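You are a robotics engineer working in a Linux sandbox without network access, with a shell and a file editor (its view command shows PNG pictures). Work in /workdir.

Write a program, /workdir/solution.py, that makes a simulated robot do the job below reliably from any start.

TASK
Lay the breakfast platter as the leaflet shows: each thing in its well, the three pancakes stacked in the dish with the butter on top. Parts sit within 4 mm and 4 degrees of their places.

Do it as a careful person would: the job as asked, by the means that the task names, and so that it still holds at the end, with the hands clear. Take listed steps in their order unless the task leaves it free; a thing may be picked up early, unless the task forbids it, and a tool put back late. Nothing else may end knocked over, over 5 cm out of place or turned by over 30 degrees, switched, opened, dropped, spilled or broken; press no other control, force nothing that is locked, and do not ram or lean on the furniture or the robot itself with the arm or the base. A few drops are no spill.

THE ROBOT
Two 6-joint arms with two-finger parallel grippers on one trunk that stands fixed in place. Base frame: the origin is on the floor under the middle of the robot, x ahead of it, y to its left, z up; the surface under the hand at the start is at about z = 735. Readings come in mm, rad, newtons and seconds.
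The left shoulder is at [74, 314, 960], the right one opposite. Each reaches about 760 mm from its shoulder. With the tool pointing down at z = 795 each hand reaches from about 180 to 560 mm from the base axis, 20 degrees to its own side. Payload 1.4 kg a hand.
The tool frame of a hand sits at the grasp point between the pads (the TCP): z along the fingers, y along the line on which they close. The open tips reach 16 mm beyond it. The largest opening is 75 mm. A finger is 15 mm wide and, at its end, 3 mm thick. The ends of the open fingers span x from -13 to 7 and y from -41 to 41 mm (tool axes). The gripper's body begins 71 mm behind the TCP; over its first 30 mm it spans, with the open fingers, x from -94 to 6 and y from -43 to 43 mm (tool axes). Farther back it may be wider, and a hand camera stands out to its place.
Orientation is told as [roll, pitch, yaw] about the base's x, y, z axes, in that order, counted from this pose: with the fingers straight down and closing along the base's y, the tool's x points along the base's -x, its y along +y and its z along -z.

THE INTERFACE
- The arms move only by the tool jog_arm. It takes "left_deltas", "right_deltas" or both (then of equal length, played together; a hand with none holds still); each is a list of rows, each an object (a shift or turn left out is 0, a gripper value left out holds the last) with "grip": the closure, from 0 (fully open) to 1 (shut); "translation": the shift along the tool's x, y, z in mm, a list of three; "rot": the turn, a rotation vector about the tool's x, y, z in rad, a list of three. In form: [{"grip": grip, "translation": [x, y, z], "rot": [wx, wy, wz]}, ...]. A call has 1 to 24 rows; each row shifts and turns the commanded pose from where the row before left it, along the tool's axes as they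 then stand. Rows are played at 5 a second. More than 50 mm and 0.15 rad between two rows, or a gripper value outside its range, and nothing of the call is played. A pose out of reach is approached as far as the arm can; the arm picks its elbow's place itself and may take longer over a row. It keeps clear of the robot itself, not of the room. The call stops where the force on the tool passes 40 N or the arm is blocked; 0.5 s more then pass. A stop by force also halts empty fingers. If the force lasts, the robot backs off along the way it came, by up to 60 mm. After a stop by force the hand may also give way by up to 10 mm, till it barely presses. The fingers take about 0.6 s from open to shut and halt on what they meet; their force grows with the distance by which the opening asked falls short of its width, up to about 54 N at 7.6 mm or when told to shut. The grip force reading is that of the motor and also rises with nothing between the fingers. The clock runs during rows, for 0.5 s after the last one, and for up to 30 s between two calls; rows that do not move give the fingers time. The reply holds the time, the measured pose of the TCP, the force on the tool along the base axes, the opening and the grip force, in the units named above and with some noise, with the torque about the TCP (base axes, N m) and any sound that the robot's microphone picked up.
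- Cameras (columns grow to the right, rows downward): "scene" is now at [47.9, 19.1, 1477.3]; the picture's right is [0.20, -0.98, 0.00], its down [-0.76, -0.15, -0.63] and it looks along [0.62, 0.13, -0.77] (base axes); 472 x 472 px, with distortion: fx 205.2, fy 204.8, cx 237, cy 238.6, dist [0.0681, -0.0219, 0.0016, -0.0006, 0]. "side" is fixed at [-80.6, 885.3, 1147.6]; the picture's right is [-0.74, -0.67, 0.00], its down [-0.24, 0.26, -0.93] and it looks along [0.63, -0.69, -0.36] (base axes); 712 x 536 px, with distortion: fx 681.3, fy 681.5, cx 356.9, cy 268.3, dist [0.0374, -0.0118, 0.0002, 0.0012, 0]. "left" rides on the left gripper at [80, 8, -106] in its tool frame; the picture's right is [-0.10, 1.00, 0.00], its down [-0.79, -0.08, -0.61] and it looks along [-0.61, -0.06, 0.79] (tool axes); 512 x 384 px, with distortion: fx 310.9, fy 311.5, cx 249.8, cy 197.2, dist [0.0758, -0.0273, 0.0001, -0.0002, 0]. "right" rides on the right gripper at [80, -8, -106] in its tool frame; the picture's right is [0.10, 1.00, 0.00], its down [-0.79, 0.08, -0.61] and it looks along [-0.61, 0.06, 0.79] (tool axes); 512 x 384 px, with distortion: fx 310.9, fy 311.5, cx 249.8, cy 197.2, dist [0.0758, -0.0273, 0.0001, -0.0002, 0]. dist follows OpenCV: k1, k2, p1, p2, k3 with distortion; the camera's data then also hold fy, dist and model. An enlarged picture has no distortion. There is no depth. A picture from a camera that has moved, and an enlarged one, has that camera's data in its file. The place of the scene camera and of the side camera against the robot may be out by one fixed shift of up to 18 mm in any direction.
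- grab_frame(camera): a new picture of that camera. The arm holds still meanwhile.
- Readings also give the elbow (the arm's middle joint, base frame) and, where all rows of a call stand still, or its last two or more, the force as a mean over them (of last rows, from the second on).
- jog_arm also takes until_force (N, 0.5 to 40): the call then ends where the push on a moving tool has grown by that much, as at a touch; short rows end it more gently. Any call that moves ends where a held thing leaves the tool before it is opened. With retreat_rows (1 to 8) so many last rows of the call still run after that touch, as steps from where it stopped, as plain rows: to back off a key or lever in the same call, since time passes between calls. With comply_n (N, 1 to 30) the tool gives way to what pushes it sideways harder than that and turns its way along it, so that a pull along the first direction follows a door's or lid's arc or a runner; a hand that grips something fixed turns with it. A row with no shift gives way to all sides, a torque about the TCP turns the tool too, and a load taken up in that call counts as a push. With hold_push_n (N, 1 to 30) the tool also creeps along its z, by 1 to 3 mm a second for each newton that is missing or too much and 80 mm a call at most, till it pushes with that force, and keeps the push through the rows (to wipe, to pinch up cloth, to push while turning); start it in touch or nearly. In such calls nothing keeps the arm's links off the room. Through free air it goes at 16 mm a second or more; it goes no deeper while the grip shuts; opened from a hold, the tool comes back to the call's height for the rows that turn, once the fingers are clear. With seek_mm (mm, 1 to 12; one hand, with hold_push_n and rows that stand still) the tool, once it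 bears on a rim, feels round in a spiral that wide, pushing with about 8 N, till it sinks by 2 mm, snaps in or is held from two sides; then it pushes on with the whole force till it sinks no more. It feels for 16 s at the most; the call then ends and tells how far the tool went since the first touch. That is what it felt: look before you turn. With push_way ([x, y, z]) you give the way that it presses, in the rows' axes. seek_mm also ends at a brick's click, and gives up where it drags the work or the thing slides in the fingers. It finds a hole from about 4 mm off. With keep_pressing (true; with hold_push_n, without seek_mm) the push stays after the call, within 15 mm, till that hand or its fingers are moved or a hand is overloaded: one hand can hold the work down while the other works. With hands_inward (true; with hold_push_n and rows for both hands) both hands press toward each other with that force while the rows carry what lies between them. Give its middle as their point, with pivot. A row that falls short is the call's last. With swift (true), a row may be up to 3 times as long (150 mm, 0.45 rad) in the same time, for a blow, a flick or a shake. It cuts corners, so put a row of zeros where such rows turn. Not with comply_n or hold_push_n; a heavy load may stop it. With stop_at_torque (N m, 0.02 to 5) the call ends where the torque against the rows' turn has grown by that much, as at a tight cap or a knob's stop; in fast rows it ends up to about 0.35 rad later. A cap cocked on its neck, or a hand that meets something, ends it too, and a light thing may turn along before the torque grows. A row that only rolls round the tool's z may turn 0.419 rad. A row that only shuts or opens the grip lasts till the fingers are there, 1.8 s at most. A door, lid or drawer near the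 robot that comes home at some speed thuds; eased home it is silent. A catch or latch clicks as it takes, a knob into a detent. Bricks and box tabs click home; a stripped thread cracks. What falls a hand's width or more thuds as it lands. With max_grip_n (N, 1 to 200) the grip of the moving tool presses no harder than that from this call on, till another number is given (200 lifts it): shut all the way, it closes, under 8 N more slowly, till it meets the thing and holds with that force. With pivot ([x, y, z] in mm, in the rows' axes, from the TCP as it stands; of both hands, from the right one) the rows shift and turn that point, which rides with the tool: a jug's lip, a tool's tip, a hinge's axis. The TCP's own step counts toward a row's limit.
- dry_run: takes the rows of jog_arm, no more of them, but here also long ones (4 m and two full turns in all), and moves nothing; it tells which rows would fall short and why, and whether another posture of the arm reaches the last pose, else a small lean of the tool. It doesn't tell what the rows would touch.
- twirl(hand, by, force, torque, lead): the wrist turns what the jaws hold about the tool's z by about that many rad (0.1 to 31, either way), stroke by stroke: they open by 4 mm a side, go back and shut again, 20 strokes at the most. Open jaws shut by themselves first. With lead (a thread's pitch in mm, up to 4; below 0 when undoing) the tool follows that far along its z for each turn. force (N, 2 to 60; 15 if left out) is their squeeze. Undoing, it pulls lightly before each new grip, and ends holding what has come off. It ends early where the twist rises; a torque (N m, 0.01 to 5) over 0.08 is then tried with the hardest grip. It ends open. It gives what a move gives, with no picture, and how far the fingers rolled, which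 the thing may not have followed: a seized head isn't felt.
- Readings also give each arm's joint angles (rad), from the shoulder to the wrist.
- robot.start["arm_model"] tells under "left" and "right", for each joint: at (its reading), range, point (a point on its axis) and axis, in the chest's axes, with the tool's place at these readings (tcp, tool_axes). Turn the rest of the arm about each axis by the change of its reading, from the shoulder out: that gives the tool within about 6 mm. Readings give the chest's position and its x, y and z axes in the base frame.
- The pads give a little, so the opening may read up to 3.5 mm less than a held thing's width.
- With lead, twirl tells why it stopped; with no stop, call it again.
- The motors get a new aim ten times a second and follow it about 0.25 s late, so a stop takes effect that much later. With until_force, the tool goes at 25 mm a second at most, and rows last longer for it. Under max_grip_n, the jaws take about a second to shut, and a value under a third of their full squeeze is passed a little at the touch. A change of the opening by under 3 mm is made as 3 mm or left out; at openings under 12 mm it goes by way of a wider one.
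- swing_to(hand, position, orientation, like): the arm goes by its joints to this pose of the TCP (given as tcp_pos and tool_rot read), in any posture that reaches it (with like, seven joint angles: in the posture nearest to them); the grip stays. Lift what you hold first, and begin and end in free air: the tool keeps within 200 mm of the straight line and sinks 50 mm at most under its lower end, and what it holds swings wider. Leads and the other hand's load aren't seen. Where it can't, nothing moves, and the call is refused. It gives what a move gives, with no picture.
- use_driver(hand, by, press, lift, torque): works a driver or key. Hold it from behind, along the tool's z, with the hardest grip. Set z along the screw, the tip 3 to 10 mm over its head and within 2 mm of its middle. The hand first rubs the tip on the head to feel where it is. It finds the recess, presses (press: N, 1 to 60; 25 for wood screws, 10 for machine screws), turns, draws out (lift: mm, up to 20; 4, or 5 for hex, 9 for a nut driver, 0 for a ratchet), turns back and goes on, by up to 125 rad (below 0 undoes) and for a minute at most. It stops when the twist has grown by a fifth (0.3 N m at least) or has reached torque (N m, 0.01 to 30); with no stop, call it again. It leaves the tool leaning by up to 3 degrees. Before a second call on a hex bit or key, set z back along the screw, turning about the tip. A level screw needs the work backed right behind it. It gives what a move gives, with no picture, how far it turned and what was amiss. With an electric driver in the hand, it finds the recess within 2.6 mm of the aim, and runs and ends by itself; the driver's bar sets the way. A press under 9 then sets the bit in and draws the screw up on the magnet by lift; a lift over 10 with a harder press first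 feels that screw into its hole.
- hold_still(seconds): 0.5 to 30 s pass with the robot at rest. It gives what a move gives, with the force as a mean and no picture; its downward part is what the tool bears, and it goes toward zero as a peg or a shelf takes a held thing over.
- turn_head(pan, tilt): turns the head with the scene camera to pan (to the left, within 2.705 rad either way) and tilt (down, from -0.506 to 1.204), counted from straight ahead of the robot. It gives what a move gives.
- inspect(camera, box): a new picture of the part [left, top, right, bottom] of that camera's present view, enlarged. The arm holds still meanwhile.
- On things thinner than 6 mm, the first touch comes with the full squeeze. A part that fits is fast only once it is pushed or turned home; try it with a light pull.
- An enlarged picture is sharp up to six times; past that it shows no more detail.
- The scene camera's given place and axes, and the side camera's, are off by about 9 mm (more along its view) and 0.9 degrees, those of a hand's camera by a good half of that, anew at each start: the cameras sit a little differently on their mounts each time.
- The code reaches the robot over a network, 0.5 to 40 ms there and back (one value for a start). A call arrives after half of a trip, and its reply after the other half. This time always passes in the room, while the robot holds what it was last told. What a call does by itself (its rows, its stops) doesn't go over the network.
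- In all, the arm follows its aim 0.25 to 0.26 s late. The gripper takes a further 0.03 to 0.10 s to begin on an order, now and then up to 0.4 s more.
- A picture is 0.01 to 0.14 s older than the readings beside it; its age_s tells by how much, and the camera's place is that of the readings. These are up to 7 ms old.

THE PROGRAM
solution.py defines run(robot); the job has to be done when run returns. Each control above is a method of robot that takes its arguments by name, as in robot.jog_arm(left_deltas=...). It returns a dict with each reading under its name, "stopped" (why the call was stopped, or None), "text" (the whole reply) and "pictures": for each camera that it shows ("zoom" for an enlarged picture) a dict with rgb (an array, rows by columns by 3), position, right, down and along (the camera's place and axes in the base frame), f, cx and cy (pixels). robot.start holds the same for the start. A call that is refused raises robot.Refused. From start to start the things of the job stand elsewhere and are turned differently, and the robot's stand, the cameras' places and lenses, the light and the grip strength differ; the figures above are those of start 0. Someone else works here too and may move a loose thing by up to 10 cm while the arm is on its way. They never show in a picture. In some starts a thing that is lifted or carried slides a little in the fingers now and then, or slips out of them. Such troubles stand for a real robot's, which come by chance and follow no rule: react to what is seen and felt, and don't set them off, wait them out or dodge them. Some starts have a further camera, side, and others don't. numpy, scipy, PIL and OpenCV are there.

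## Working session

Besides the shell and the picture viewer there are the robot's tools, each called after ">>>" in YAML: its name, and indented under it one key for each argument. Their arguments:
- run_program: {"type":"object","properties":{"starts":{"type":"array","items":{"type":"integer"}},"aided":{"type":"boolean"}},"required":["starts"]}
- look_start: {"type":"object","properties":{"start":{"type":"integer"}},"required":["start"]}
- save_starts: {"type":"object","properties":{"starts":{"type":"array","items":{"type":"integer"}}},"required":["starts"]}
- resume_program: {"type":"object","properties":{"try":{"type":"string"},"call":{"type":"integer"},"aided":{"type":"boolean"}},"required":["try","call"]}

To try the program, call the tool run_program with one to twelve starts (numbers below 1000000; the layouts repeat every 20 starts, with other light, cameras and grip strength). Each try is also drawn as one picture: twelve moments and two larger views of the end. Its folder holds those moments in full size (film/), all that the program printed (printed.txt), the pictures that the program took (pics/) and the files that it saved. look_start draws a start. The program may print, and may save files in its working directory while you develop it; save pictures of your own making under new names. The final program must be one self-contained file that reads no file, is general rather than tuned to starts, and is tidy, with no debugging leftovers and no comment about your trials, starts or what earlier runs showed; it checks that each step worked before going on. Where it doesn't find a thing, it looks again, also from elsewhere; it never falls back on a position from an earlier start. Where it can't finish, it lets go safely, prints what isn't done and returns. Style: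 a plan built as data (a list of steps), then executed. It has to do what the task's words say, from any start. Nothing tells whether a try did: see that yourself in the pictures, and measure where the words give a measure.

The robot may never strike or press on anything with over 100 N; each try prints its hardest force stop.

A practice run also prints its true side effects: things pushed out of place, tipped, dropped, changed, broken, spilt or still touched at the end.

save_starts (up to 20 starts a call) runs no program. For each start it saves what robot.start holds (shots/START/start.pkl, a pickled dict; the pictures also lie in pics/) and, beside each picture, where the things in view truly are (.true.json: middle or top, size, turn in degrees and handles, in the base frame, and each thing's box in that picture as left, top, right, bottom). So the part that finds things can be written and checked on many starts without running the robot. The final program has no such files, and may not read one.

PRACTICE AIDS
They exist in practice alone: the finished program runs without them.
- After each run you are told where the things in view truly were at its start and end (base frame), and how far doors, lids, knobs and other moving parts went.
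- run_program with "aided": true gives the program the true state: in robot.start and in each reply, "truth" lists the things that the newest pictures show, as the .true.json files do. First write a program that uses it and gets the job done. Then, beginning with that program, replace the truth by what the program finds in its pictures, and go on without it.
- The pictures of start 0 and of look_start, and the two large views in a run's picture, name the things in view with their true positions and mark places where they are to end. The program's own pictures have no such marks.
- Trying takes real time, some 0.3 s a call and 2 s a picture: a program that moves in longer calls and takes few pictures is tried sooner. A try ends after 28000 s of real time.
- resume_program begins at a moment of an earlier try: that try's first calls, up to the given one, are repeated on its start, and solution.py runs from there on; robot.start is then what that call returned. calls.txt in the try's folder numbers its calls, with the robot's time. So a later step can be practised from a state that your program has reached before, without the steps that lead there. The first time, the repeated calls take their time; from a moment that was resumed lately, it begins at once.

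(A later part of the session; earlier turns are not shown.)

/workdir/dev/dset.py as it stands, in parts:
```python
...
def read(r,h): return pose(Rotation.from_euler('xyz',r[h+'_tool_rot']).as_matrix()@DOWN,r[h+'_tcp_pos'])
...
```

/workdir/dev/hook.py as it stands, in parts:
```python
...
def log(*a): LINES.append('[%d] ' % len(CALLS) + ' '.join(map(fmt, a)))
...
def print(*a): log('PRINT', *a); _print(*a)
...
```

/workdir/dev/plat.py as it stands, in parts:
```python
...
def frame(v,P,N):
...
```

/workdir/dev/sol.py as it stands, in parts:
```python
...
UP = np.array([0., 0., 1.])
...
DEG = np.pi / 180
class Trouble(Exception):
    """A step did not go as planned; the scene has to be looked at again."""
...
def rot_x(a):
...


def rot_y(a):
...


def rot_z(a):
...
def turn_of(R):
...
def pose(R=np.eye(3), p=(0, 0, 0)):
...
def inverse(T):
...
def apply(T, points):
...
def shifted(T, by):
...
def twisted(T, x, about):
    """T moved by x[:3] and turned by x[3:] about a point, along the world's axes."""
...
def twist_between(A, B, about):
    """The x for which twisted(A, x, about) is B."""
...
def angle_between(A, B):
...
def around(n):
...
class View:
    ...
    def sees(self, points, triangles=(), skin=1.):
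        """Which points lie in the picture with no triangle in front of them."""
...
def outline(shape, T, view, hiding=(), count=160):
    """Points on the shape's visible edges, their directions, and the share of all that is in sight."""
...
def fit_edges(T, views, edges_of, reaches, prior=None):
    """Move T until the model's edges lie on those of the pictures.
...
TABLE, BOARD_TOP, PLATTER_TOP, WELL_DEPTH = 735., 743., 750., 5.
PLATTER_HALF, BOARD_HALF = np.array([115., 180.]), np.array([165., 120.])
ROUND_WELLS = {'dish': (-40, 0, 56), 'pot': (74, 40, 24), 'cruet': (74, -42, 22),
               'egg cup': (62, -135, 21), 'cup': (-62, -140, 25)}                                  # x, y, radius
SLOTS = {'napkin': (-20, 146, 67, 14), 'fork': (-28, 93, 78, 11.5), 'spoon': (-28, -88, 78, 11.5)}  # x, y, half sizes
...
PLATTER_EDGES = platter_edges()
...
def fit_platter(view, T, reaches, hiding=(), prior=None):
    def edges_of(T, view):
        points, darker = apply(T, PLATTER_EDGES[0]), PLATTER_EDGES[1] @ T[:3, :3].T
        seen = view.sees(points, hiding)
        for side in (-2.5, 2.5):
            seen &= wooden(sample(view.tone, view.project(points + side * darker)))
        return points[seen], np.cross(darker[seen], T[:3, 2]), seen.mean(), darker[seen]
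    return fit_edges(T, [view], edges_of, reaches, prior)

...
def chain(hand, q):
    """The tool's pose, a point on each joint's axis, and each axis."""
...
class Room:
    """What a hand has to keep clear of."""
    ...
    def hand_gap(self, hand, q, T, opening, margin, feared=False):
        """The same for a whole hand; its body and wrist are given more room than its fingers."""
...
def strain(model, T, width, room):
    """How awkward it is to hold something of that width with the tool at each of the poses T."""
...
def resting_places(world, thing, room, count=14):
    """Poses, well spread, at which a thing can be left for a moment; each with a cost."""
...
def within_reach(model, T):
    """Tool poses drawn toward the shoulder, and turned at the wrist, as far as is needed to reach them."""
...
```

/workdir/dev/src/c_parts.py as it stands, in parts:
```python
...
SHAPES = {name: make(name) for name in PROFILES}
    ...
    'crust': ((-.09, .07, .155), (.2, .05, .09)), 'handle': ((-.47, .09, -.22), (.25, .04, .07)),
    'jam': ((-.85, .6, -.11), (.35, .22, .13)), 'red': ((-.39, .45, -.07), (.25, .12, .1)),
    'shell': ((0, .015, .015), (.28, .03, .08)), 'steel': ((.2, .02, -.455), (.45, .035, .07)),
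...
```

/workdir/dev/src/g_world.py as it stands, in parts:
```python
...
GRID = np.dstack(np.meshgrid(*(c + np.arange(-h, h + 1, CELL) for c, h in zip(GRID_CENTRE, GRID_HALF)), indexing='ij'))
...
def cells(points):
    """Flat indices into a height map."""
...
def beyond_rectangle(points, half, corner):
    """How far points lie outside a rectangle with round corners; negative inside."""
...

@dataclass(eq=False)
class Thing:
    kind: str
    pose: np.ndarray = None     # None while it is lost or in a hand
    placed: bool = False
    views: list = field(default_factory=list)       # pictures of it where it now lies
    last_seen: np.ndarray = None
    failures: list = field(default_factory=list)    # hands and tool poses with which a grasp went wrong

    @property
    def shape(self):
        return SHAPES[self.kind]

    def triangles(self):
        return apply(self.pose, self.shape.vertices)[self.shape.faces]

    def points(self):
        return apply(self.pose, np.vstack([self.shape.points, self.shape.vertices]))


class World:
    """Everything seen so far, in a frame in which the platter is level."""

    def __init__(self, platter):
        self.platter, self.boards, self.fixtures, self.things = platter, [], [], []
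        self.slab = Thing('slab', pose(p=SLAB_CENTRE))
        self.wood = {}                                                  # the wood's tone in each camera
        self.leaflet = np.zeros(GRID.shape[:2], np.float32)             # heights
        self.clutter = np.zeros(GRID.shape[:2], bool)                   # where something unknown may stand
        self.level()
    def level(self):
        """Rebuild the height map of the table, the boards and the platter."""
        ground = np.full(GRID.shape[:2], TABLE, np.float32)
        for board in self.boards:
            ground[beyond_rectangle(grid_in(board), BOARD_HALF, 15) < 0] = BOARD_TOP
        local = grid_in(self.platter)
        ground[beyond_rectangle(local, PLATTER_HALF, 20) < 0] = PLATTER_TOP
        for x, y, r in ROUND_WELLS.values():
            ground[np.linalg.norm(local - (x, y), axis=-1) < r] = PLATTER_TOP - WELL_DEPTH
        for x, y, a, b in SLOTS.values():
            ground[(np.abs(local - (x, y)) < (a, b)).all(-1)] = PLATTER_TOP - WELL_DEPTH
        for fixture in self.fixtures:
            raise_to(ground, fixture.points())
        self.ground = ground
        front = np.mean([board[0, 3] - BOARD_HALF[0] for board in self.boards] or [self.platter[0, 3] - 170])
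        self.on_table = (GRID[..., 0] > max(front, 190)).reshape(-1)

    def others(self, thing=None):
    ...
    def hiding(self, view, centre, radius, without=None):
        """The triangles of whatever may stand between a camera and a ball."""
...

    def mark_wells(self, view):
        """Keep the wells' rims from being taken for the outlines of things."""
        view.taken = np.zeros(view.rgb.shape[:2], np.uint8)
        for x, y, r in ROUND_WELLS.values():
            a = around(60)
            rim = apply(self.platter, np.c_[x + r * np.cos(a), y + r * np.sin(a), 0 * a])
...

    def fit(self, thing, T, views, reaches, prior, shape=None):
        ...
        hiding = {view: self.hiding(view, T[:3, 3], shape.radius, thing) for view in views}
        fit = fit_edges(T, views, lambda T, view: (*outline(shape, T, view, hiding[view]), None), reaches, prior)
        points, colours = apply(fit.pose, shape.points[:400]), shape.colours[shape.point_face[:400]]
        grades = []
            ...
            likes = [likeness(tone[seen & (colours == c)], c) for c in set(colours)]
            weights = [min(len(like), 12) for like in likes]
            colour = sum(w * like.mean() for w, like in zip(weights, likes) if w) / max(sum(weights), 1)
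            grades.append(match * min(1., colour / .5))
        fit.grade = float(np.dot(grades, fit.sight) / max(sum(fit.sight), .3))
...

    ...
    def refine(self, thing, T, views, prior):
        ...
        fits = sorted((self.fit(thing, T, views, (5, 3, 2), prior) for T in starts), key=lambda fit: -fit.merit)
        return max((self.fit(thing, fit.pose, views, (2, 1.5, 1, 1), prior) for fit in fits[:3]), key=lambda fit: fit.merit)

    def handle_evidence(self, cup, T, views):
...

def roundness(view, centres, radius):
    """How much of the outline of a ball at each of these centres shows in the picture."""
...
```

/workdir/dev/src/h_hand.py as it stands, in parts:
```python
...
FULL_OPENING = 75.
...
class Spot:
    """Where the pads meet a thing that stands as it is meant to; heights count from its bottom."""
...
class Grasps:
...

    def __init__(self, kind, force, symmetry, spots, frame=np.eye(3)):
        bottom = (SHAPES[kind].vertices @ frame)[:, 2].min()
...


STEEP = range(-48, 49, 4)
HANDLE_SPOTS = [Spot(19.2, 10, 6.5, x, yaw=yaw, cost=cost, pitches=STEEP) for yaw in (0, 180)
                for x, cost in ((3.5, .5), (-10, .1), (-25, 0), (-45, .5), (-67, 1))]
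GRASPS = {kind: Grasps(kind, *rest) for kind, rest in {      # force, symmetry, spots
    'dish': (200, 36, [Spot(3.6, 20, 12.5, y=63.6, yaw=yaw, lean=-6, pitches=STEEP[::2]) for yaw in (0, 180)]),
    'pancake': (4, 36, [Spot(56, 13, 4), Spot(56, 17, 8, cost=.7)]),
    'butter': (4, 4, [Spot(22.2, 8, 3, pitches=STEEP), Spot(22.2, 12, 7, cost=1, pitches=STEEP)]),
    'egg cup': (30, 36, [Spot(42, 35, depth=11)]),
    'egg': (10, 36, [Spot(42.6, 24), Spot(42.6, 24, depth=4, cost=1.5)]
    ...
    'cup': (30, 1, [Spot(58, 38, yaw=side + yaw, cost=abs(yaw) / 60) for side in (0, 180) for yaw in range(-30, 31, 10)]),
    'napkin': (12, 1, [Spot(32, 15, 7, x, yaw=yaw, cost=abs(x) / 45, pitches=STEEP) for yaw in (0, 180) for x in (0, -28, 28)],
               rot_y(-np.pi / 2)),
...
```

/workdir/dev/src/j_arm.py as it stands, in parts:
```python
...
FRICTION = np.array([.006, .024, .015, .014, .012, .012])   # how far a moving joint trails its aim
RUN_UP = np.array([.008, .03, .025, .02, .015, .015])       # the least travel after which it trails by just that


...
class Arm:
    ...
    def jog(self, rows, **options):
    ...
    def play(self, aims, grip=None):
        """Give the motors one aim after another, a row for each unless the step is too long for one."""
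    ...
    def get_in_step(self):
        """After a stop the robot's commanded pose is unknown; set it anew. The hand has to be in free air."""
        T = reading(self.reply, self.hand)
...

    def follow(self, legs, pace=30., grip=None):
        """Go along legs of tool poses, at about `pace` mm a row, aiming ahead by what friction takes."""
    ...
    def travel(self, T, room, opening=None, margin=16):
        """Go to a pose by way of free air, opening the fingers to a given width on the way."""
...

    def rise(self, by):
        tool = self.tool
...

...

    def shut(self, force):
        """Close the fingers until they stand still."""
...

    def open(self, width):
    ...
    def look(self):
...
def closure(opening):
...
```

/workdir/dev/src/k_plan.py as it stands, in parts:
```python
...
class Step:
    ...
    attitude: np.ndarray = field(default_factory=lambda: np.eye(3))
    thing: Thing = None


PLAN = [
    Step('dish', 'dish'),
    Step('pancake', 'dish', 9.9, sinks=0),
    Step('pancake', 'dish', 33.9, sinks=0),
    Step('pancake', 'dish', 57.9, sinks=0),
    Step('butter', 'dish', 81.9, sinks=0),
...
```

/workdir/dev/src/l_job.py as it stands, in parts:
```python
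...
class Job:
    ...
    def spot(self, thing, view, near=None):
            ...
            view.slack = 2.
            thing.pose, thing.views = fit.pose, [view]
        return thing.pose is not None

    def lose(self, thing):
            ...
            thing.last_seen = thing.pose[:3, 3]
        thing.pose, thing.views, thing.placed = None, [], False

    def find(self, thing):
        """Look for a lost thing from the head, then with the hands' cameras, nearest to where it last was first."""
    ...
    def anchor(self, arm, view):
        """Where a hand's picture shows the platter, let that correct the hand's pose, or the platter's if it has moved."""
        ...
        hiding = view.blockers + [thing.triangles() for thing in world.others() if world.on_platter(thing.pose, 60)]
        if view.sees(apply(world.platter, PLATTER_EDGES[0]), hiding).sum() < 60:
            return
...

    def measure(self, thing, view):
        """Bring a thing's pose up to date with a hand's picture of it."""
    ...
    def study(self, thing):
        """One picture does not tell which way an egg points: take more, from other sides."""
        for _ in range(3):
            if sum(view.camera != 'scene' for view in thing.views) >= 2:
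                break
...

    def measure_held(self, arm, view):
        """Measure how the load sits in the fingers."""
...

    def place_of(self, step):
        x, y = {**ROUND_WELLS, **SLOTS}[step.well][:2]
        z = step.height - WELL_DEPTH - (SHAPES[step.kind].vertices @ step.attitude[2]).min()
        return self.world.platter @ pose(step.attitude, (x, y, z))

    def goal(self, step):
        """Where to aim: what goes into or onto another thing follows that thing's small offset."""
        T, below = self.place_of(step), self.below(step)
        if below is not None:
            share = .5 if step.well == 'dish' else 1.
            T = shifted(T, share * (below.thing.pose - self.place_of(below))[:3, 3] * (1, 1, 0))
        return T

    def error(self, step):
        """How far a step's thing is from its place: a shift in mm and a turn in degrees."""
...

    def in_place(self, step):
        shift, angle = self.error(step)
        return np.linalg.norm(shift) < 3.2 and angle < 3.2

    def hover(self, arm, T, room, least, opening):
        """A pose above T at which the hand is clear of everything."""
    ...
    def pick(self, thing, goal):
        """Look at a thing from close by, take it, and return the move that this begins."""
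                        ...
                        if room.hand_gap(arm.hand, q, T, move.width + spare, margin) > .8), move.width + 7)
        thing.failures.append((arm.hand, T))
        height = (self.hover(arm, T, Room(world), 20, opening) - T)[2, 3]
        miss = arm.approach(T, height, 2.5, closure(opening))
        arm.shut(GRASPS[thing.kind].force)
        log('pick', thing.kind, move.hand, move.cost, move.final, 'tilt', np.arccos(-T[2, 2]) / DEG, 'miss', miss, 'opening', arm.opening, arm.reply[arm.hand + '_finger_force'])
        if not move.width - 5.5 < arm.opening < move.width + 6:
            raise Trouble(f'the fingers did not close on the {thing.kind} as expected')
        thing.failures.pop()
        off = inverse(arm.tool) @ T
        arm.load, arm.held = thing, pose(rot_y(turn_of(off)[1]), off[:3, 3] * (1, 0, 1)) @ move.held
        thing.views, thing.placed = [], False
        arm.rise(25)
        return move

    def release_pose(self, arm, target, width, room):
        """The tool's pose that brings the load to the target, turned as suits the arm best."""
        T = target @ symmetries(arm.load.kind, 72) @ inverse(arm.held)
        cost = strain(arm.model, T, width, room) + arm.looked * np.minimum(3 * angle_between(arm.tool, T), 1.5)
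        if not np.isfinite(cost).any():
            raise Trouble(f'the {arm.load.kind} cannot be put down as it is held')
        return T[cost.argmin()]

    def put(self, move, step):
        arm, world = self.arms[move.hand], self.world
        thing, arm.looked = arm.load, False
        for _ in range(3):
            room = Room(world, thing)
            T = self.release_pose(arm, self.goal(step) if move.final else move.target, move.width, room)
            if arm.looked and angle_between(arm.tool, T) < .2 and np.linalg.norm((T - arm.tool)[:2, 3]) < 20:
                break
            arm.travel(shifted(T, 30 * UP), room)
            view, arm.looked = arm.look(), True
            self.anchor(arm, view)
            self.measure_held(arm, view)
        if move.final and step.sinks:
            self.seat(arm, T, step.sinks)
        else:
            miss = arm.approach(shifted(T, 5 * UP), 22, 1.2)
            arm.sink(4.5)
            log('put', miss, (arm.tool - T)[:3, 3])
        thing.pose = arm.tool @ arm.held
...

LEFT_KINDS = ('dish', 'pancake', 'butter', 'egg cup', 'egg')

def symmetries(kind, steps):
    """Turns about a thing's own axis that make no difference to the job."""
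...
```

```bash
cd /workdir/dev && python - <<'E'
def edit(p,*pairs):
    s=open('src/'+p).read()
    for a,b in pairs:
        if isinstance(a,tuple): a=s[s.index(a[0]):s.index(a[1]) if a[1] else None]
        assert a in s,a
        s=s.replace(a,b)
    open('src/'+p,'w').write(s)
open('ed.py','w').write('''def edit(p,*pairs):
    p='/workdir/dev/src/'+p; s=open(p).read()
    for a,b in pairs:
        if isinstance(a,tuple): i=s.index(a[0]); a=s[i:s.index(a[1],i+1) if a[1] else None]
        assert s.count(a)==1,(s.count(a),a)
        s=s.replace(a,b)
    open(p,'w').write(s)
''')
edit('j_arm.py',
("RUN_UP = np.array([.008, .03, .025, .02, .015, .015])       # the least travel after which it trails by just that\n",
 "NIMBLENESS = np.array([.004, .003, .003, .012, .012, .02])  # how freely each joint is used for small corrections\n"
 "NEGLIGIBLE = np.array([.0008, .002, .002, .0015, .002, .006])\n"),
(("    def rise(self, by):","    def shut(self"),'''    def go_straight(self, T, grip=None):
        start = self.tool
        step = twist_between(start, T, start[:3, 3])
        self.follow([within_reach(self.model, np.array([twisted(start, s * step, start[:3, 3]) for s in np.linspace(0, 1, 6)]))], 10, grip)

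    def rise(self, by):
        self.go_straight(shifted(self.tool, by * UP))

    def settle(self, T, point, across=.8, height=1.3, tries=9):
        """Edge the tool toward T until a point in the tool's frame is near enough; return what that point still lacks.

        The wrist does most of the work, as the big joints stick and jump.
        """
        weights = 1 / np.array([.3, .3, 1, DEG, DEG, DEG])
        for tries_left in range(tries, -1, -1):
            miss = twist_between(self.tool, T, apply(self.tool, point))
            if not tries_left or (np.linalg.norm(miss[:2]) < across and abs(miss[2]) < height):
                return miss[:3]
            tool, pivots, axes = chain(self.hand, self.q)
            J = np.c_[np.cross(axes, apply(tool, point) - pivots), axes].T * weights[:, None]
            step = np.linalg.solve(J.T @ J + np.diag(NIMBLENESS ** -2), J.T @ (miss * weights))
            way, lead = np.sign(step), self.aim - self.q
            lead = np.where(np.abs(step) > NEGLIGIBLE, way * np.maximum(lead * way, .6 * FRICTION) + .8 * step, .7 * lead)
            self.play([self.q + np.clip(lead, -FRICTION - .035, FRICTION + .035)])

    def relax(self):
        """Stop pushing on whatever the hand touches."""
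        self.play([self.q + np.clip(self.aim - self.q, -.4 * FRICTION, .4 * FRICTION)])

    def feel_for_hole(self):
        self.jog([{}, {}], hold_push_n=6, seek_mm=4, push_way=(-self.command[2, :3]).tolist())
        self.get_in_step()

'''),
('"""After a stop the robot\'s commanded pose is unknown; set it anew. The hand has to be in free air."""','"""Make the measured pose the commanded one, which is unknown after a stop or a search by feel."""'),
)
edit('h_hand.py',
("def __init__(self, kind, force, symmetry, spots, frame=np.eye(3)):","def __init__(self, kind, force, symmetry, spots, frame=np.eye(3)):"),
(("HANDLE_SPOTS = [","GRASPS = {"),'''HANDLE_SPOTS = [Spot(19.2, tips + 3.5, tips, x, yaw=yaw, cost=cost + shallow, pitches=STEEP) for yaw in (0, 180)
                for x, cost in ((3.5, .5), (-10, .1), (-25, 0), (-45, .5), (-67, 1)) for tips, shallow in ((4.5, 0), (7, 1))]
'''),
("'pancake': (4, 36,","'pancake': (3, 36,"),("'butter': (4, 4,","'butter': (3, 4,"),
("Spot(32, 15, 7, x","Spot(32, 16, 8.5, x"),
)
edit('c_parts.py',("'red': ((-.39, .45, -.07), (.25, .12, .1))","'red': ((-.32, .41, -.13), (.28, .14, .13))"))
edit('g_world.py',
(("@dataclass(eq=False)\nclass Thing","    @property\n    def shape"),'''@dataclass(eq=False)
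class Thing:
    kind: str
    pose: np.ndarray = None     # None while it is lost
    seat: np.ndarray = None     # its place in the platter's frame
    views: list = field(default_factory=list)       # pictures of it where it now lies
    last_seen: np.ndarray = None
    failures: list = field(default_factory=list)    # hands and tool poses with which a grasp went wrong

'''),
('''        fit = fit_edges(T, views, lambda T, view: (*outline(shape, T, view, hiding[view]), None), reaches, prior)
''','''
        def edges_of(T, view):
            points, along, share = outline(shape, T, view, hiding[view])
            shown = (points[:, 2] > PLATTER_TOP) | ~self.sunken[cells(points)]
            return points[shown], along[shown], share, None
        fit = fit_edges(T, views, edges_of, reaches, prior)
'''),
("        self.ground = ground\n","        self.ground, self.sunken = ground, (beyond_rectangle(local, PLATTER_HALF, 20) < -3).reshape(-1)\n"),
("            grades.append(match * min(1., colour / .5))","            grades.append(match * min(1., colour / (.45 if view.camera == 'scene' else .22)))"),
("weights = [min(len(like), 12) for like in likes]","weights = [min(len(like), 4 if c == 'steel' else 12) for c, like in zip(set(colours), likes)]"),
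('''        return max((self.fit(thing, fit.pose, views, (2, 1.5, 1, 1), prior) for fit in fits[:3]), key=lambda fit: fit.merit)
''','''        best = max((self.fit(thing, fit.pose, views, (2, 1.5, 1, 1), prior) for fit in fits[:3]), key=lambda fit: fit.merit)
        best.pose = usual_way_up(thing.kind, best.pose)
        if thing.seat is not None and np.linalg.norm((self.platter @ thing.seat - best.pose)[:3, 3]) < 9:
            seated = self.fit(thing, best.pose, views, (3, 2, 1.5, 1, 1), self.seated(thing))
            log('  free', best); log('  seat', seated)
            best = seated if seated.merit > best.merit - .06 else best
        return best
'''),
("    def mark_wells(self, view):",'''    def seated(self, thing):
        """A prior that gives a thing the height and the attitude that it has in its place."""
        seat = self.platter @ thing.seat
        stiff = 0 if thing.kind == 'egg' else 5 / DEG

        def prior(T):
            lean = np.cross(T[:3, :3] @ seat[2, :3], UP)
            return np.diag([0, 0, 2, stiff, stiff, 0]), np.r_[0, 0, 2 * (seat - T)[2, 3], stiff * lean]
        return prior

    def mark_wells(self, view):'''),
("def roundness(view",'''def usual_way_up(kind, T):
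    """Of the poses that look the same, the one that is most like the thing's pose on the platter."""
    if kind == 'napkin':
        turns = [flip @ rot_z(a) for flip in (np.eye(3), rot_x(np.pi)) for a in around(360)]
        return T @ pose(max(turns, key=lambda R: (T[0, :3] @ R[:, 2]) - T[2, :3] @ R[:, 0]))
    return T @ pose(rot_x(np.pi)) if kind in ('pancake', 'butter') and T[2, 2] < 0 else T


def roundness(view'''),
)
edit('k_plan.py',
(("@dataclass(eq=False)\nclass Step",None),'''@dataclass(eq=False)
class Step:
    """Put a thing of this kind over the middle of a well or slot."""
    kind: str
    well: str
    height: float = 0.          # of its bottom above the well's floor
    sinks: float = 0.           # how far it goes into a close fit
    let_go: float = 0.          # how far above its place it is let go, where the fingers can follow it no deeper
    attitude: np.ndarray = field(default_factory=lambda: np.eye(3))
    thing: Thing = None


PLAN = [
    Step('dish', 'dish', sinks=WELL_DEPTH),
    Step('pancake', 'dish', 9.9),
    Step('pancake', 'dish', 33.9),
    Step('pancake', 'dish', 57.9),
    Step('butter', 'dish', 81.9),
    Step('egg cup', 'egg cup', sinks=WELL_DEPTH),
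    Step('cruet', 'cruet', sinks=WELL_DEPTH),
    Step('pot', 'pot', sinks=WELL_DEPTH),
    Step('egg', 'egg cup', 27.9),
    Step('lid', 'pot', 33.8, sinks=6),
    Step('cup', 'cup', sinks=WELL_DEPTH, attitude=rot_z(-np.pi / 2)),
    Step('napkin', 'napkin', attitude=rot_y(np.pi / 2)),
    Step('spoon', 'spoon', let_go=2),
    Step('fork', 'fork', let_go=2),
]
'''))
edit('l_job.py',
("        thing.pose, thing.views, thing.placed = None, [], False\n","        thing.pose, thing.views = None, []\n"),
("if view.sees(apply(world.platter, PLATTER_EDGES[0]), hiding).sum() < 60:","if view.sees(apply(world.platter, PLATTER_EDGES[0]), hiding).sum() < 30:"),
("if sum(view.camera != 'scene' for view in thing.views) >= 2:","if sum(view.camera != 'scene' for view in thing.views) >= 3:"),
("thing.pose, thing.views = fit.pose, [view]\n        return","thing.pose, thing.views = fit.pose, [view]\n        return"),
(("    def place_of(self, step):","    def error(self"),'''    def place_of(self, step):
        return self.world.platter @ step.seat

    def goal(self, step):
        """Where to let go: what goes into or onto another thing follows that thing's small offset."""
        T, below = shifted(self.place_of(step), step.let_go * UP), self.below(step)
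        if below is not None:
            share = .5 if step.well == 'dish' else 1.
            T = shifted(T, share * (below.thing.pose - self.place_of(below))[:3, 3] * (1, 1, 0))
        return T

'''),
(("        thing.failures.append((arm.hand, T))","LEFT_KINDS ="),'''        thing.failures.append((arm.hand, T))
        above, pads = self.hover(arm, T, Room(world), 20, opening), np.array([0, 0, 8.])
        arm.go_straight(above, closure(opening))
        arm.settle(above, pads, 1.5, 5, 3)
        arm.go_straight(shifted(T, 3 * UP))
        miss = arm.settle(T, pads, 1.2, 1.3, 7)
        if np.linalg.norm(miss) > 5:
            raise Trouble(f'the fingers did not get down around the {thing.kind}')
        arm.shut(GRASPS[thing.kind].force)
        log('pick', thing.kind, move.hand, move.cost, move.final, 'tilt', np.arccos(-T[2, 2]) / DEG, 'open', opening, 'miss', miss, 'opening', arm.opening, arm.reply[arm.hand + '_finger_force'])
        if not -SQUASH.get(thing.kind, 5.5) < arm.opening - move.width < 6:
            raise Trouble(f'the fingers did not close on the {thing.kind} as expected')
        off = inverse(arm.tool) @ T
        arm.load, arm.held = thing, pose(rot_y(turn_of(off)[1]), off[:3, 3] * (1, 0, 1)) @ move.held
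        thing.views = []
        arm.rise(25)
        thing.failures.pop()
        return move

    def release_pose(self, arm, target, room, steady):
        """The tool's pose that brings the load to a target, or to just above it; None if there is none.

        The load is turned as suits the arm best, and if `steady`, as little as may be.
        """
        T = target @ symmetries(arm.load.kind, 72) @ inverse(arm.held)
        T = np.concatenate([shifted(T, lift * UP) for lift in (0, 1.5, 3, 5)])
        cost = strain(arm.model, T, arm.opening, room) + 1.5 * (T[:, 2, 3] - T[0, 2, 3])
        cost += steady * np.minimum(3 * angle_between(arm.tool, T), 1.5)
        return T[cost.argmin()] if np.isfinite(cost).any() else None

    def put(self, move, step, origin):
        """Carry the load to the move's target, or to a resting place if the way it is held rules that out."""
        arm, world = self.arms[move.hand], self.world
        thing, target, looked = arm.load, move.target, False
        for _ in range(4):
            room = Room(world, thing)
            T = self.release_pose(arm, self.goal(step) if move.final else target, room, looked)
            if T is None:
                log('cannot put', thing)
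                move.final = False
                options = [origin] + [place for place, _ in resting_places(world, thing, room)]
                target = next((place for place in options if self.release_pose(arm, place, room, False) is not None), origin)
                T = self.release_pose(arm, target, room, False)
                T = target @ inverse(arm.held) if T is None else T
            if looked and angle_between(arm.tool, T) < .2 and np.linalg.norm((T - arm.tool)[:2, 3]) < 20:
                break
            arm.travel(shifted(T, 32 * UP), room)
            view, looked = arm.look(), True
            self.anchor(arm, view)
            self.measure_held(arm, view)
        self.lower(arm, T, step.sinks if move.final else 0)
        self.let_go(arm, room)
        view = arm.look()
        self.anchor(arm, view)
        self.measure(thing, view)
        if thing.kind == 'egg':
            self.study(thing)

    def lower(self, arm, T, sinks):
        """Lower the load until the tool is at T; where it has to sink into a close fit, feel for that if need be."""
        load = apply(T @ arm.held, arm.load.shape.vertices)
        foot = apply(inverse(T), np.r_[(T @ arm.held)[:2, 3], load[:, 2].min()])
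        arm.go_straight(shifted(T, (sinks + 7) * UP))
        miss = arm.settle(shifted(T, (sinks + 3) * UP), foot, .7, 1.5)
        log('above', miss)
        miss = arm.settle(shifted(T, -.7 * UP if sinks else .5 * UP), foot, 2.5 if sinks else 1., 1.3, 7)
        log('down', miss)
        if sinks and miss[2] < -2.2:
            arm.feel_for_hole()
            log('seek', twist_between(arm.tool, T, apply(arm.tool, foot))[:3], arm.reply['time'])
        else:
            arm.relax()

    def let_go(self, arm, room):
        """Open the fingers as far as there is room, and take the hand up and away."""
        thing, T, width = arm.load, arm.tool, max(arm.opening, GRASPS[arm.load.kind].width.min())
        thing.pose = T @ arm.held
        spare = next((spare for spare in (16, 12, 8) if room.hand_gap(arm.hand, arm.q, shifted(T, 3 * UP), width + spare, 3) > .8), 6)
        arm.open(width + spare)
        log('opened', spare, (arm.tool - T)[:3, 3])
        arm.go_straight(self.hover(arm, T, Room(self.world), 55, FULL_OPENING))
        arm.open(FULL_OPENING)

    def in_the_way(self, step):
        """The topmost thing, if any, that lies on this step's thing or on its place."""
        supports = [other.thing for other in self.steps[:self.steps.index(step)] if other.well == step.well]
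        thing, found = step.thing, []
        for T, level in ((thing.pose, thing.pose[2, 3]), (self.place_of(step), 0)):
            covered = np.zeros(GRID.shape[0] * GRID.shape[1], bool)
            covered[cells(apply(T, thing.shape.points))] = True
            found += [other for other in self.world.others(thing) if other not in supports
                      and other.pose[2, 3] > level and covered[cells(other.points())].sum() > 120]
        return max(found, key=lambda other: other.pose[2, 3], default=None)

    def carry_out(self, step):
        """Work on a step until its thing is measured to be in its place."""
        below = self.below(step)
        if below is not None and not self.done(below):
            return
        if step.thing is None:
            free = [thing for thing in self.world.things if thing.kind == step.kind and thing.seat is None]
            step.thing = min(free, key=lambda thing: np.inf if thing.pose is None else np.linalg.norm((thing.pose - self.place_of(step))[:3, 3]))
            step.thing.seat = step.seat
        for _ in range(7):
            try:
                if step.thing.pose is None:
                    self.find(step.thing)
                if self.done(step):
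                    return
                thing = self.in_the_way(step) or step.thing
                move = self.pick(thing, self.goal(step) if thing is step.thing else None)
                self.put(move, step, thing.pose)
                log('error', step.kind, *self.error(step))
            except Trouble as trouble:
                print(f'{step.kind}: {trouble}')
                self.recover()

    def recover(self):
        """Free the hands and bring them into open air."""
        for arm in self.arms.values():
            if not arm.parked:
                if arm.load is not None:
                    arm.load.pose = arm.tool @ arm.held
                    self.lose(arm.load)
                if not arm.in_step:
                    arm.get_in_step()
                arm.open(min(arm.opening + 14, FULL_OPENING))
                arm.rise(60)


SQUASH = {'pancake': 12}      # how far soft food gives between the pads
'''),
('''    def in_place(self, step):
        shift, angle''','''    def done(self, step):
        if step.thing is None or step.thing.pose is None:
            return False
        shift, angle'''),
)
edit('k_plan.py',("    thing: Thing = None\n",'''    thing: Thing = None

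    @property
    def seat(self):
        """The thing's place in the platter's frame."""
        x, y = {**ROUND_WELLS, **SLOTS}[self.well][:2]
        return pose(self.attitude, (x, y, self.height - WELL_DEPTH - (SHAPES[self.kind].vertices @ self.attitude[2]).min()))
'''))
E
bash build.sh hook.py snap.py; cd ..; python -c "import solution"
```

```text
(no output)
```

>>> run_program:
  starts: [1,18,2,3]

```text
start 1: the program ran to its end; ended at 1348 s after 857 calls; force stops 0; side effects: none; picture: runs/017_start1/film.png
truly, at the start (base frame, mm): breakfast platter middle [415.0, 25.0, 742.0], turned -90.0 degrees; blue pancake dish middle [497.0, 385.0, 756.0], turned -48.0 degrees; mini pancake middle [347.0, 433.0, 755.0], turned -93.0 degrees; mini pancake middle [336.0, 341.0, 755.0], turned -23.0 degrees; mini pancake middle [261.0, 487.0, 754.0], turned -85.0 degrees; butter cube middle [246.0, 271.0, 750.0], turned 105.0 degrees; white egg cup middle [431.0, 250.0, 762.0], turned 62.0 degrees; boiled egg middle [340.0, 221.0, 763.0], turned 46.0 degrees; blue coffee cup middle [515.0, -236.0, 772.0], turned -122.0 degrees; corked syrup cruet middle [390.0, -387.0, 788.0], turned 31.0 degrees; white jam pot middle [547.0, -414.0, 763.0], turned -60.0 degrees; jam pot lid middle [322.0, -392.0, 756.0], turned 85.0 degrees; rolled red napkin middle [341.0, -206.0, 759.0], turned -92.0 degrees; dessert fork middle [339.0, -266.0, 751.0], turned -90.0 degrees; egg spoon middle [337.0, -322.0, 751.0], turned -94.0 degrees; green prep board middle [400.0, -296.0, 739.0], turned -92.0 degrees
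truly, at the end (base frame, mm): breakfast platter middle [415.0, 25.0, 742.0], turned -90.0 degrees; blue pancake dish middle [375.0, 26.0, 758.0], turned 0.0 degrees; mini pancake middle [376.0, 25.0, 787.0], turned -108.0 degrees; mini pancake middle [374.0, 25.0, 763.0], turned -65.0 degrees; mini pancake middle [374.0, 27.0, 811.0], turned 50.0 degrees; butter cube middle [374.0, 26.0, 830.0], turned 90.0 degrees; white egg cup middle [478.0, -108.0, 764.0], turned 26.0 degrees; boiled egg middle [478.0, -108.0, 800.0], turned 56.0 degrees; blue coffee cup middle [351.0, -158.0, 771.0], turned -118.0 degrees; corked syrup cruet middle [490.0, -18.0, 790.0], turned 46.0 degrees; white jam pot middle [488.0, 65.0, 765.0], turned 25.0 degrees; jam pot lid middle [489.0, 65.0, 792.0], turned 132.0 degrees; rolled red napkin middle [341.0, -206.0, 759.0], turned -92.0 degrees; dessert fork middle [339.0, -266.0, 751.0], turned -90.0 degrees; egg spoon middle [337.0, -322.0, 751.0], turned -94.0 degrees; green prep board middle [381.0, 357.0, 746.0], turned -93.0 degrees
pancake: the fingers did not get down around the pancake
butter: the left arm stopped: out of reach
butter: the left arm stopped: out of reach
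butter: the left arm stopped: out of reach
cruet: no way to move the cruet
cruet: no way to move the cruet
cruet: no way to move the cruet
cruet: no way to move the cruet
cruet: no way to move the cruet
cruet: no way to move the cruet
cup: the fingers did not close on the cup as expected
cup: the fingers did not close on the cup as expected
cup: the cup is not where it was
cup: no way to move the cup
napkin: no way to move the cup
napkin: no way to move the cup
napkin: no way to move the cup
napkin: no way to move the cup
   ~~~~~~~~~~~~^^
  File "solution.py", line 1951, in recover
    arm.rise(60)
    ~~~~~~~~^^^^
  File "solution.py", line 1433, in rise
    self.go_straight(shifted(self.tool, by * UP))
    ~~~~~~~~~~~~~~~~^^^^^^^^^^^^^^^^^^^^^^^^^^^^^
  File "solution.py", line 1430, in go_straight
    self.follow([within_reach(self.model, np.array([twisted(start, s * step, start[:3, 3]) for s in np.linspace(0, 1, 6)]))], 10, grip)
    ~~~~~~~~~~~^^^^^^^^^^^^^^^^^^^^^^^^^^^^^^^^^^^^^^^^^^^^^^^^^^^^^^^^^^^^^^^^^^^^^^^^^^^^^^^^^^^^^^^^^^^^^^^^^^^^^^^^^^^^^^^^^^^^^^^^
  File "solution.py", line 1418, in follow
    self.play(aims + [(aims or [self.aim])[-1]], grip)
    ~~~~~~~~~^^^^^^^^^^^^^^^^^^^^^^^^^^^^^^^^^^^^^^^^^
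  File "solution.py", line 1395, in play
    raise Trouble(f'the {self.hand} arm stopped: {self.reply["stopped"] or "out of reach"}')
<run_path>.Trouble: the right arm stopped: out of reach

start 18: the program ran to its end; ended at 1167 s after 855 calls; force stops 0; side effects: breakfast spoon is still touched; picture: runs/017_start18/film.png
truly, at the start (base frame, mm): breakfast platter middle [422.0, -23.0, 742.0], turned -89.0 degrees; blue pancake dish middle [531.0, 354.0, 756.0], turned -99.0 degrees; mini pancake middle [395.0, 380.0, 755.0], turned 89.0 degrees; mini pancake middle [302.0, 268.0, 755.0], turned -36.0 degrees; mini pancake middle [287.0, 435.0, 753.0], turned 163.0 degrees; butter cube middle [246.0, 198.0, 750.0], turned -159.0 degrees; white egg cup middle [395.0, 198.0, 762.0], turned 85.0 degrees; boiled egg middle [402.0, 124.0, 772.0], turned 71.0 degrees; blue coffee cup middle [525.0, -287.0, 772.0], turned 165.0 degrees; corked syrup cruet middle [518.0, -375.0, 788.0], turned -88.0 degrees; white jam pot middle [496.0, -485.0, 761.0], turned -39.0 degrees; jam pot lid middle [359.0, -454.0, 756.0], turned 37.0 degrees; rolled red napkin middle [330.0, -274.0, 759.0], turned -88.0 degrees; dessert fork middle [332.0, -334.0, 751.0], turned -86.0 degrees; egg spoon middle [334.0, -390.0, 751.0], turned -90.0 degrees; green prep board middle [395.0, -360.0, 739.0], turned -88.0 degrees
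truly, at the end (base frame, mm): breakfast platter middle [422.0, -23.0, 742.0], turned -89.0 degrees; blue pancake dish middle [382.0, -23.0, 758.0], turned -102.0 degrees; mini pancake middle [399.0, -38.0, 784.0], turned -138.0 degrees; mini pancake middle [386.0, -29.0, 762.0], turned -49.0 degrees; mini pancake middle [395.0, -50.0, 807.0], turned 154.0 degrees; butter cube middle [230.0, 159.0, 746.0], turned 21.0 degrees; white egg cup middle [487.0, -158.0, 764.0], turned 74.0 degrees; boiled egg middle [487.0, -158.0, 801.0], turned 123.0 degrees; blue coffee cup middle [361.0, -174.0, 774.0], turned -89.0 degrees; corked syrup cruet middle [496.0, -64.0, 790.0], turned -109.0 degrees; white jam pot middle [494.0, 18.0, 765.0], turned 107.0 degrees; jam pot lid middle [493.0, 18.0, 792.0], turned 38.0 degrees; rolled red napkin middle [399.0, 122.0, 761.0], turned -89.0 degrees; dessert fork middle [332.0, -334.0, 751.0], turned -86.0 degrees; egg spoon middle [387.0, -116.0, 790.0], turned -88.0 degrees; green prep board middle [395.0, -360.0, 739.0], turned -88.0 degrees
butter: no way to move the butter
butter: no way to move the butter
butter: no way to move the butter
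butter: no way to move the butter
butter: no way to move the butter
butter: no way to move the butter
spoon: the right arm stopped: out of reach
ep()
    ~~~~~~~~~~~~~~~^^
  File "solution.py", line 1400, in get_in_step
    self.note(self.robot.swing_to(hand=self.hand, position=T[:3, 3].tolist(), like=self.reply[self.hand + '_joint angles'],
              ~~~~~~~~~~~~~~~~~~~^^^^^^^^^^^^^^^^^^^^^^^^^^^^^^^^^^^^^^^^^^^^^^^^^^^^^^^^^^^^^^^^^^^^^^^^^^^^^^^^^^^^^^^^^^
                                  orientation=Rotation.from_matrix(T[:3, :3] @ DOWN).as_euler('xyz').tolist()))
                                  ^^^^^^^^^^^^^^^^^^^^^^^^^^^^^^^^^^^^^^^^^^^^^^^^^^^^^^^^^^^^^^^^^^^^^^^^^^^^
  File "solution.py", line 1990, in call
    try: r = getattr(s.r, name)(**k)
             ~~~~~~~~~~~~~~~~~~^^^^^
           ~~~~~~~~~~~~^^
Refused: it found no way there; nothing moved

start 2: the program ran to its end; ended at 2189 s after 1525 calls; force stops 0; side effects: none; picture: runs/017_start2/film.png
truly, at the start (base frame, mm): breakfast platter middle [413.0, 66.0, 742.0], turned -90.0 degrees; blue pancake dish middle [489.0, 510.0, 756.0], turned 67.0 degrees; mini pancake middle [357.0, 477.0, 755.0], turned -90.0 degrees; mini pancake middle [350.0, 385.0, 755.0], turned -20.0 degrees; mini pancake middle [261.0, 503.0, 755.0], turned 27.0 degrees; butter cube middle [270.0, 368.0, 750.0], turned -80.0 degrees; white egg cup middle [458.0, 344.0, 762.0], turned -178.0 degrees; boiled egg middle [580.0, 197.0, 755.0], turned -79.0 degrees; blue coffee cup middle [511.0, -196.0, 772.0], turned 175.0 degrees; corked syrup cruet middle [469.0, -281.0, 788.0], turned -21.0 degrees; white jam pot middle [542.0, -358.0, 763.0], turned 86.0 degrees; jam pot lid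 middle [304.0, -361.0, 756.0], turned -66.0 degrees; rolled red napkin middle [297.0, -175.0, 759.0], turned -94.0 degrees; dessert fork middle [327.0, -227.0, 751.0], turned -88.0 degrees; egg spoon middle [327.0, -283.0, 751.0], turned -92.0 degrees; green prep board middle [395.0, 403.0, 746.0], turned -90.0 degrees
truly, at the end (base frame, mm): breakfast platter middle [413.0, 66.0, 742.0], turned -90.0 degrees; blue pancake dish middle [374.0, 67.0, 758.0], turned 53.0 degrees; mini pancake middle [357.0, 477.0, 755.0], turned -90.0 degrees; mini pancake middle [369.0, 65.0, 763.0], turned 21.0 degrees; mini pancake middle [261.0, 503.0, 755.0], turned 27.0 degrees; butter cube middle [270.0, 368.0, 750.0], turned -80.0 degrees; white egg cup middle [477.0, -68.0, 764.0], turned -153.0 degrees; boiled egg middle [354.0, -73.0, 765.0], turned -99.0 degrees; blue coffee cup middle [511.0, -196.0, 772.0], turned 175.0 degrees; corked syrup cruet middle [488.0, 24.0, 790.0], turned 1.0 degrees; white jam pot middle [487.0, 108.0, 765.0], turned 132.0 degrees; jam pot lid middle [487.0, 107.0, 792.0], turned 20.0 degrees; rolled red napkin middle [395.0, 212.0, 764.0], turned -90.0 degrees; dessert fork middle [390.0, 159.0, 753.0], turned -91.0 degrees; egg spoon middle [385.0, -22.0, 753.0], turned -90.0 degrees; green prep board middle [395.0, 403.0, 746.0], turned -90.0 degrees
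egg: the right arm stopped: stopped in row 7 (right hand): the held thing left the tool; the commanded pose is now the measured one
fork: the right arm stopped: out of reach
fork: the fingers did not close on the fork as expected

start 3: the program ran to its end; ended at 2012 s after 1283 calls; force stops 0; side effects: none; picture: runs/017_start3/film.png
truly, at the start (base frame, mm): breakfast platter middle [465.0, 75.0, 742.0], turned -90.0 degrees; blue pancake dish middle [562.0, 459.0, 756.0], turned 156.0 degrees; mini pancake middle [409.0, 492.0, 755.0], turned 91.0 degrees; mini pancake middle [380.0, 339.0, 755.0], turned 163.0 degrees; mini pancake middle [301.0, 503.0, 755.0], turned 152.0 degrees; butter cube middle [270.0, 347.0, 747.0], turned -100.0 degrees; white egg cup middle [501.0, 301.0, 762.0], turned -13.0 degrees; boiled egg middle [296.0, 266.0, 755.0], turned -94.0 degrees; blue coffee cup middle [557.0, -186.0, 772.0], turned -117.0 degrees; corked syrup cruet middle [499.0, -284.0, 788.0], turned -177.0 degrees; white jam pot middle [591.0, -350.0, 763.0], turned -43.0 degrees; jam pot lid middle [363.0, -361.0, 756.0], turned 126.0 degrees; rolled red napkin middle [381.0, -170.0, 759.0], turned -87.0 degrees; dessert fork middle [384.0, -230.0, 751.0], turned -85.0 degrees; egg spoon middle [386.0, -286.0, 751.0], turned -89.0 degrees; wooden crank knob middle [560.0, -540.0, 753.0], turned -90.0 degrees
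truly, at the end (base frame, mm): breakfast platter middle [465.0, 75.0, 742.0], turned -90.0 degrees; blue pancake dish middle [426.0, 74.0, 758.0], turned 175.0 degrees; mini pancake middle [448.0, 47.0, 776.0], turned -96.0 degrees; mini pancake middle [423.0, 80.0, 763.0], turned 150.0 degrees; mini pancake middle [301.0, 503.0, 755.0], turned 152.0 degrees; butter cube middle [270.0, 347.0, 747.0], turned -100.0 degrees; white egg cup middle [514.0, -46.0, 767.0], turned -143.0 degrees; boiled egg middle [498.0, 27.0, 769.0], turned 17.0 degrees; blue coffee cup middle [403.0, -75.0, 774.0], turned -90.0 degrees; corked syrup cruet middle [539.0, 32.0, 790.0], turned -154.0 degrees; white jam pot middle [538.0, 114.0, 765.0], turned -3.0 degrees; jam pot lid middle [538.0, 113.0, 792.0], turned -143.0 degrees; rolled red napkin middle [447.0, 221.0, 762.0], turned -90.0 degrees; dessert fork middle [437.0, 168.0, 753.0], turned -90.0 degrees; egg spoon middle [444.0, -12.0, 753.0], turned -89.0 degrees; green prep board middle [445.0, 403.0, 746.0], turned -90.0 degrees
pancake: the pancake is not where it was
pancake: the pancake is not where it was
pancake: the pancake is not where it was
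pancake: the pancake is not where it was
pancake: the pancake is not where it was
pancake: the fingers did not close on the pancake as expected
egg: the right arm stopped: stopped in row 5 (right hand): the held thing left the tool; the commanded pose is now the measured one
egg: the egg is not where it was
egg: no way to move the egg
egg: the egg is not where it was
egg: the egg is not where it was
spoon: the right arm stopped: out of reach
spoon: the fingers did not close on the spoon as expected
spoon: the fingers did not close on the spoon as expected
fork: the right arm stopped: out of reach
fork: the fingers did not close on the fork as expected
fork: the fingers did not close on the fork as expected
fork: the fingers did not close on the fork as expected
```

```bash
cd /workdir && ls && ls runs | tail -20 && wc -l dev/src/*.py && cat dev/src/k_plan.py
```

```text
dev
pics
runs
shots
solution.py
start0
009_start35
009_start36
009_start37
009_start38
009_start39
010_start1
011_start1
012_start1
013_start1
013_start2
013_start3
014_start1
014_start2
015_start1
015_start2
016_start1
017_start1
017_start18
017_start2
017_start3
   103 dev/src/a_geometry.py
    71 dev/src/b_shapes.py
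    68 dev/src/c_parts.py
   180 dev/src/d_vision.py
    91 dev/src/e_platter.py
   115 dev/src/f_kinematics.py
   401 dev/src/g_world.py
    97 dev/src/h_hand.py
   207 dev/src/i_planner.py
   151 dev/src/j_arm.py
    38 dev/src/k_plan.py
   448 dev/src/l_job.py
  1970 total


# ---------------------------------------------------------------- the plan

@dataclass(eq=False)
class Step:
    """Put a thing of this kind over the middle of a well or slot."""
    kind: str
    well: str
    height: float = 0.          # of its bottom above the well's floor
    sinks: float = 0.           # how far it goes into a close fit
    let_go: float = 0.          # how far above its place it is let go, where the fingers can follow it no deeper
    attitude: np.ndarray = field(default_factory=lambda: np.eye(3))
    thing: Thing = None

    @property
    def seat(self):
        """The thing's place in the platter's frame."""
        x, y = {**ROUND_WELLS, **SLOTS}[self.well][:2]
        return pose(self.attitude, (x, y, self.height - WELL_DEPTH - (SHAPES[self.kind].vertices @ self.attitude[2]).min()))


PLAN = [
    Step('dish', 'dish', sinks=WELL_DEPTH),
    Step('pancake', 'dish', 9.9),
    Step('pancake', 'dish', 33.9),
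    Step('pancake', 'dish', 57.9),
    Step('butter', 'dish', 81.9),
    Step('egg cup', 'egg cup', sinks=WELL_DEPTH),
    Step('cruet', 'cruet', sinks=WELL_DEPTH),
    Step('pot', 'pot', sinks=WELL_DEPTH),
    Step('egg', 'egg cup', 27.9),
    Step('lid', 'pot', 33.8, sinks=6),
    Step('cup', 'cup', sinks=WELL_DEPTH, attitude=rot_z(-np.pi / 2)),
    Step('napkin', 'napkin', attitude=rot_y(np.pi / 2)),
    Step('spoon', 'spoon', let_go=2),
    Step('fork', 'fork', let_go=2),
]
```

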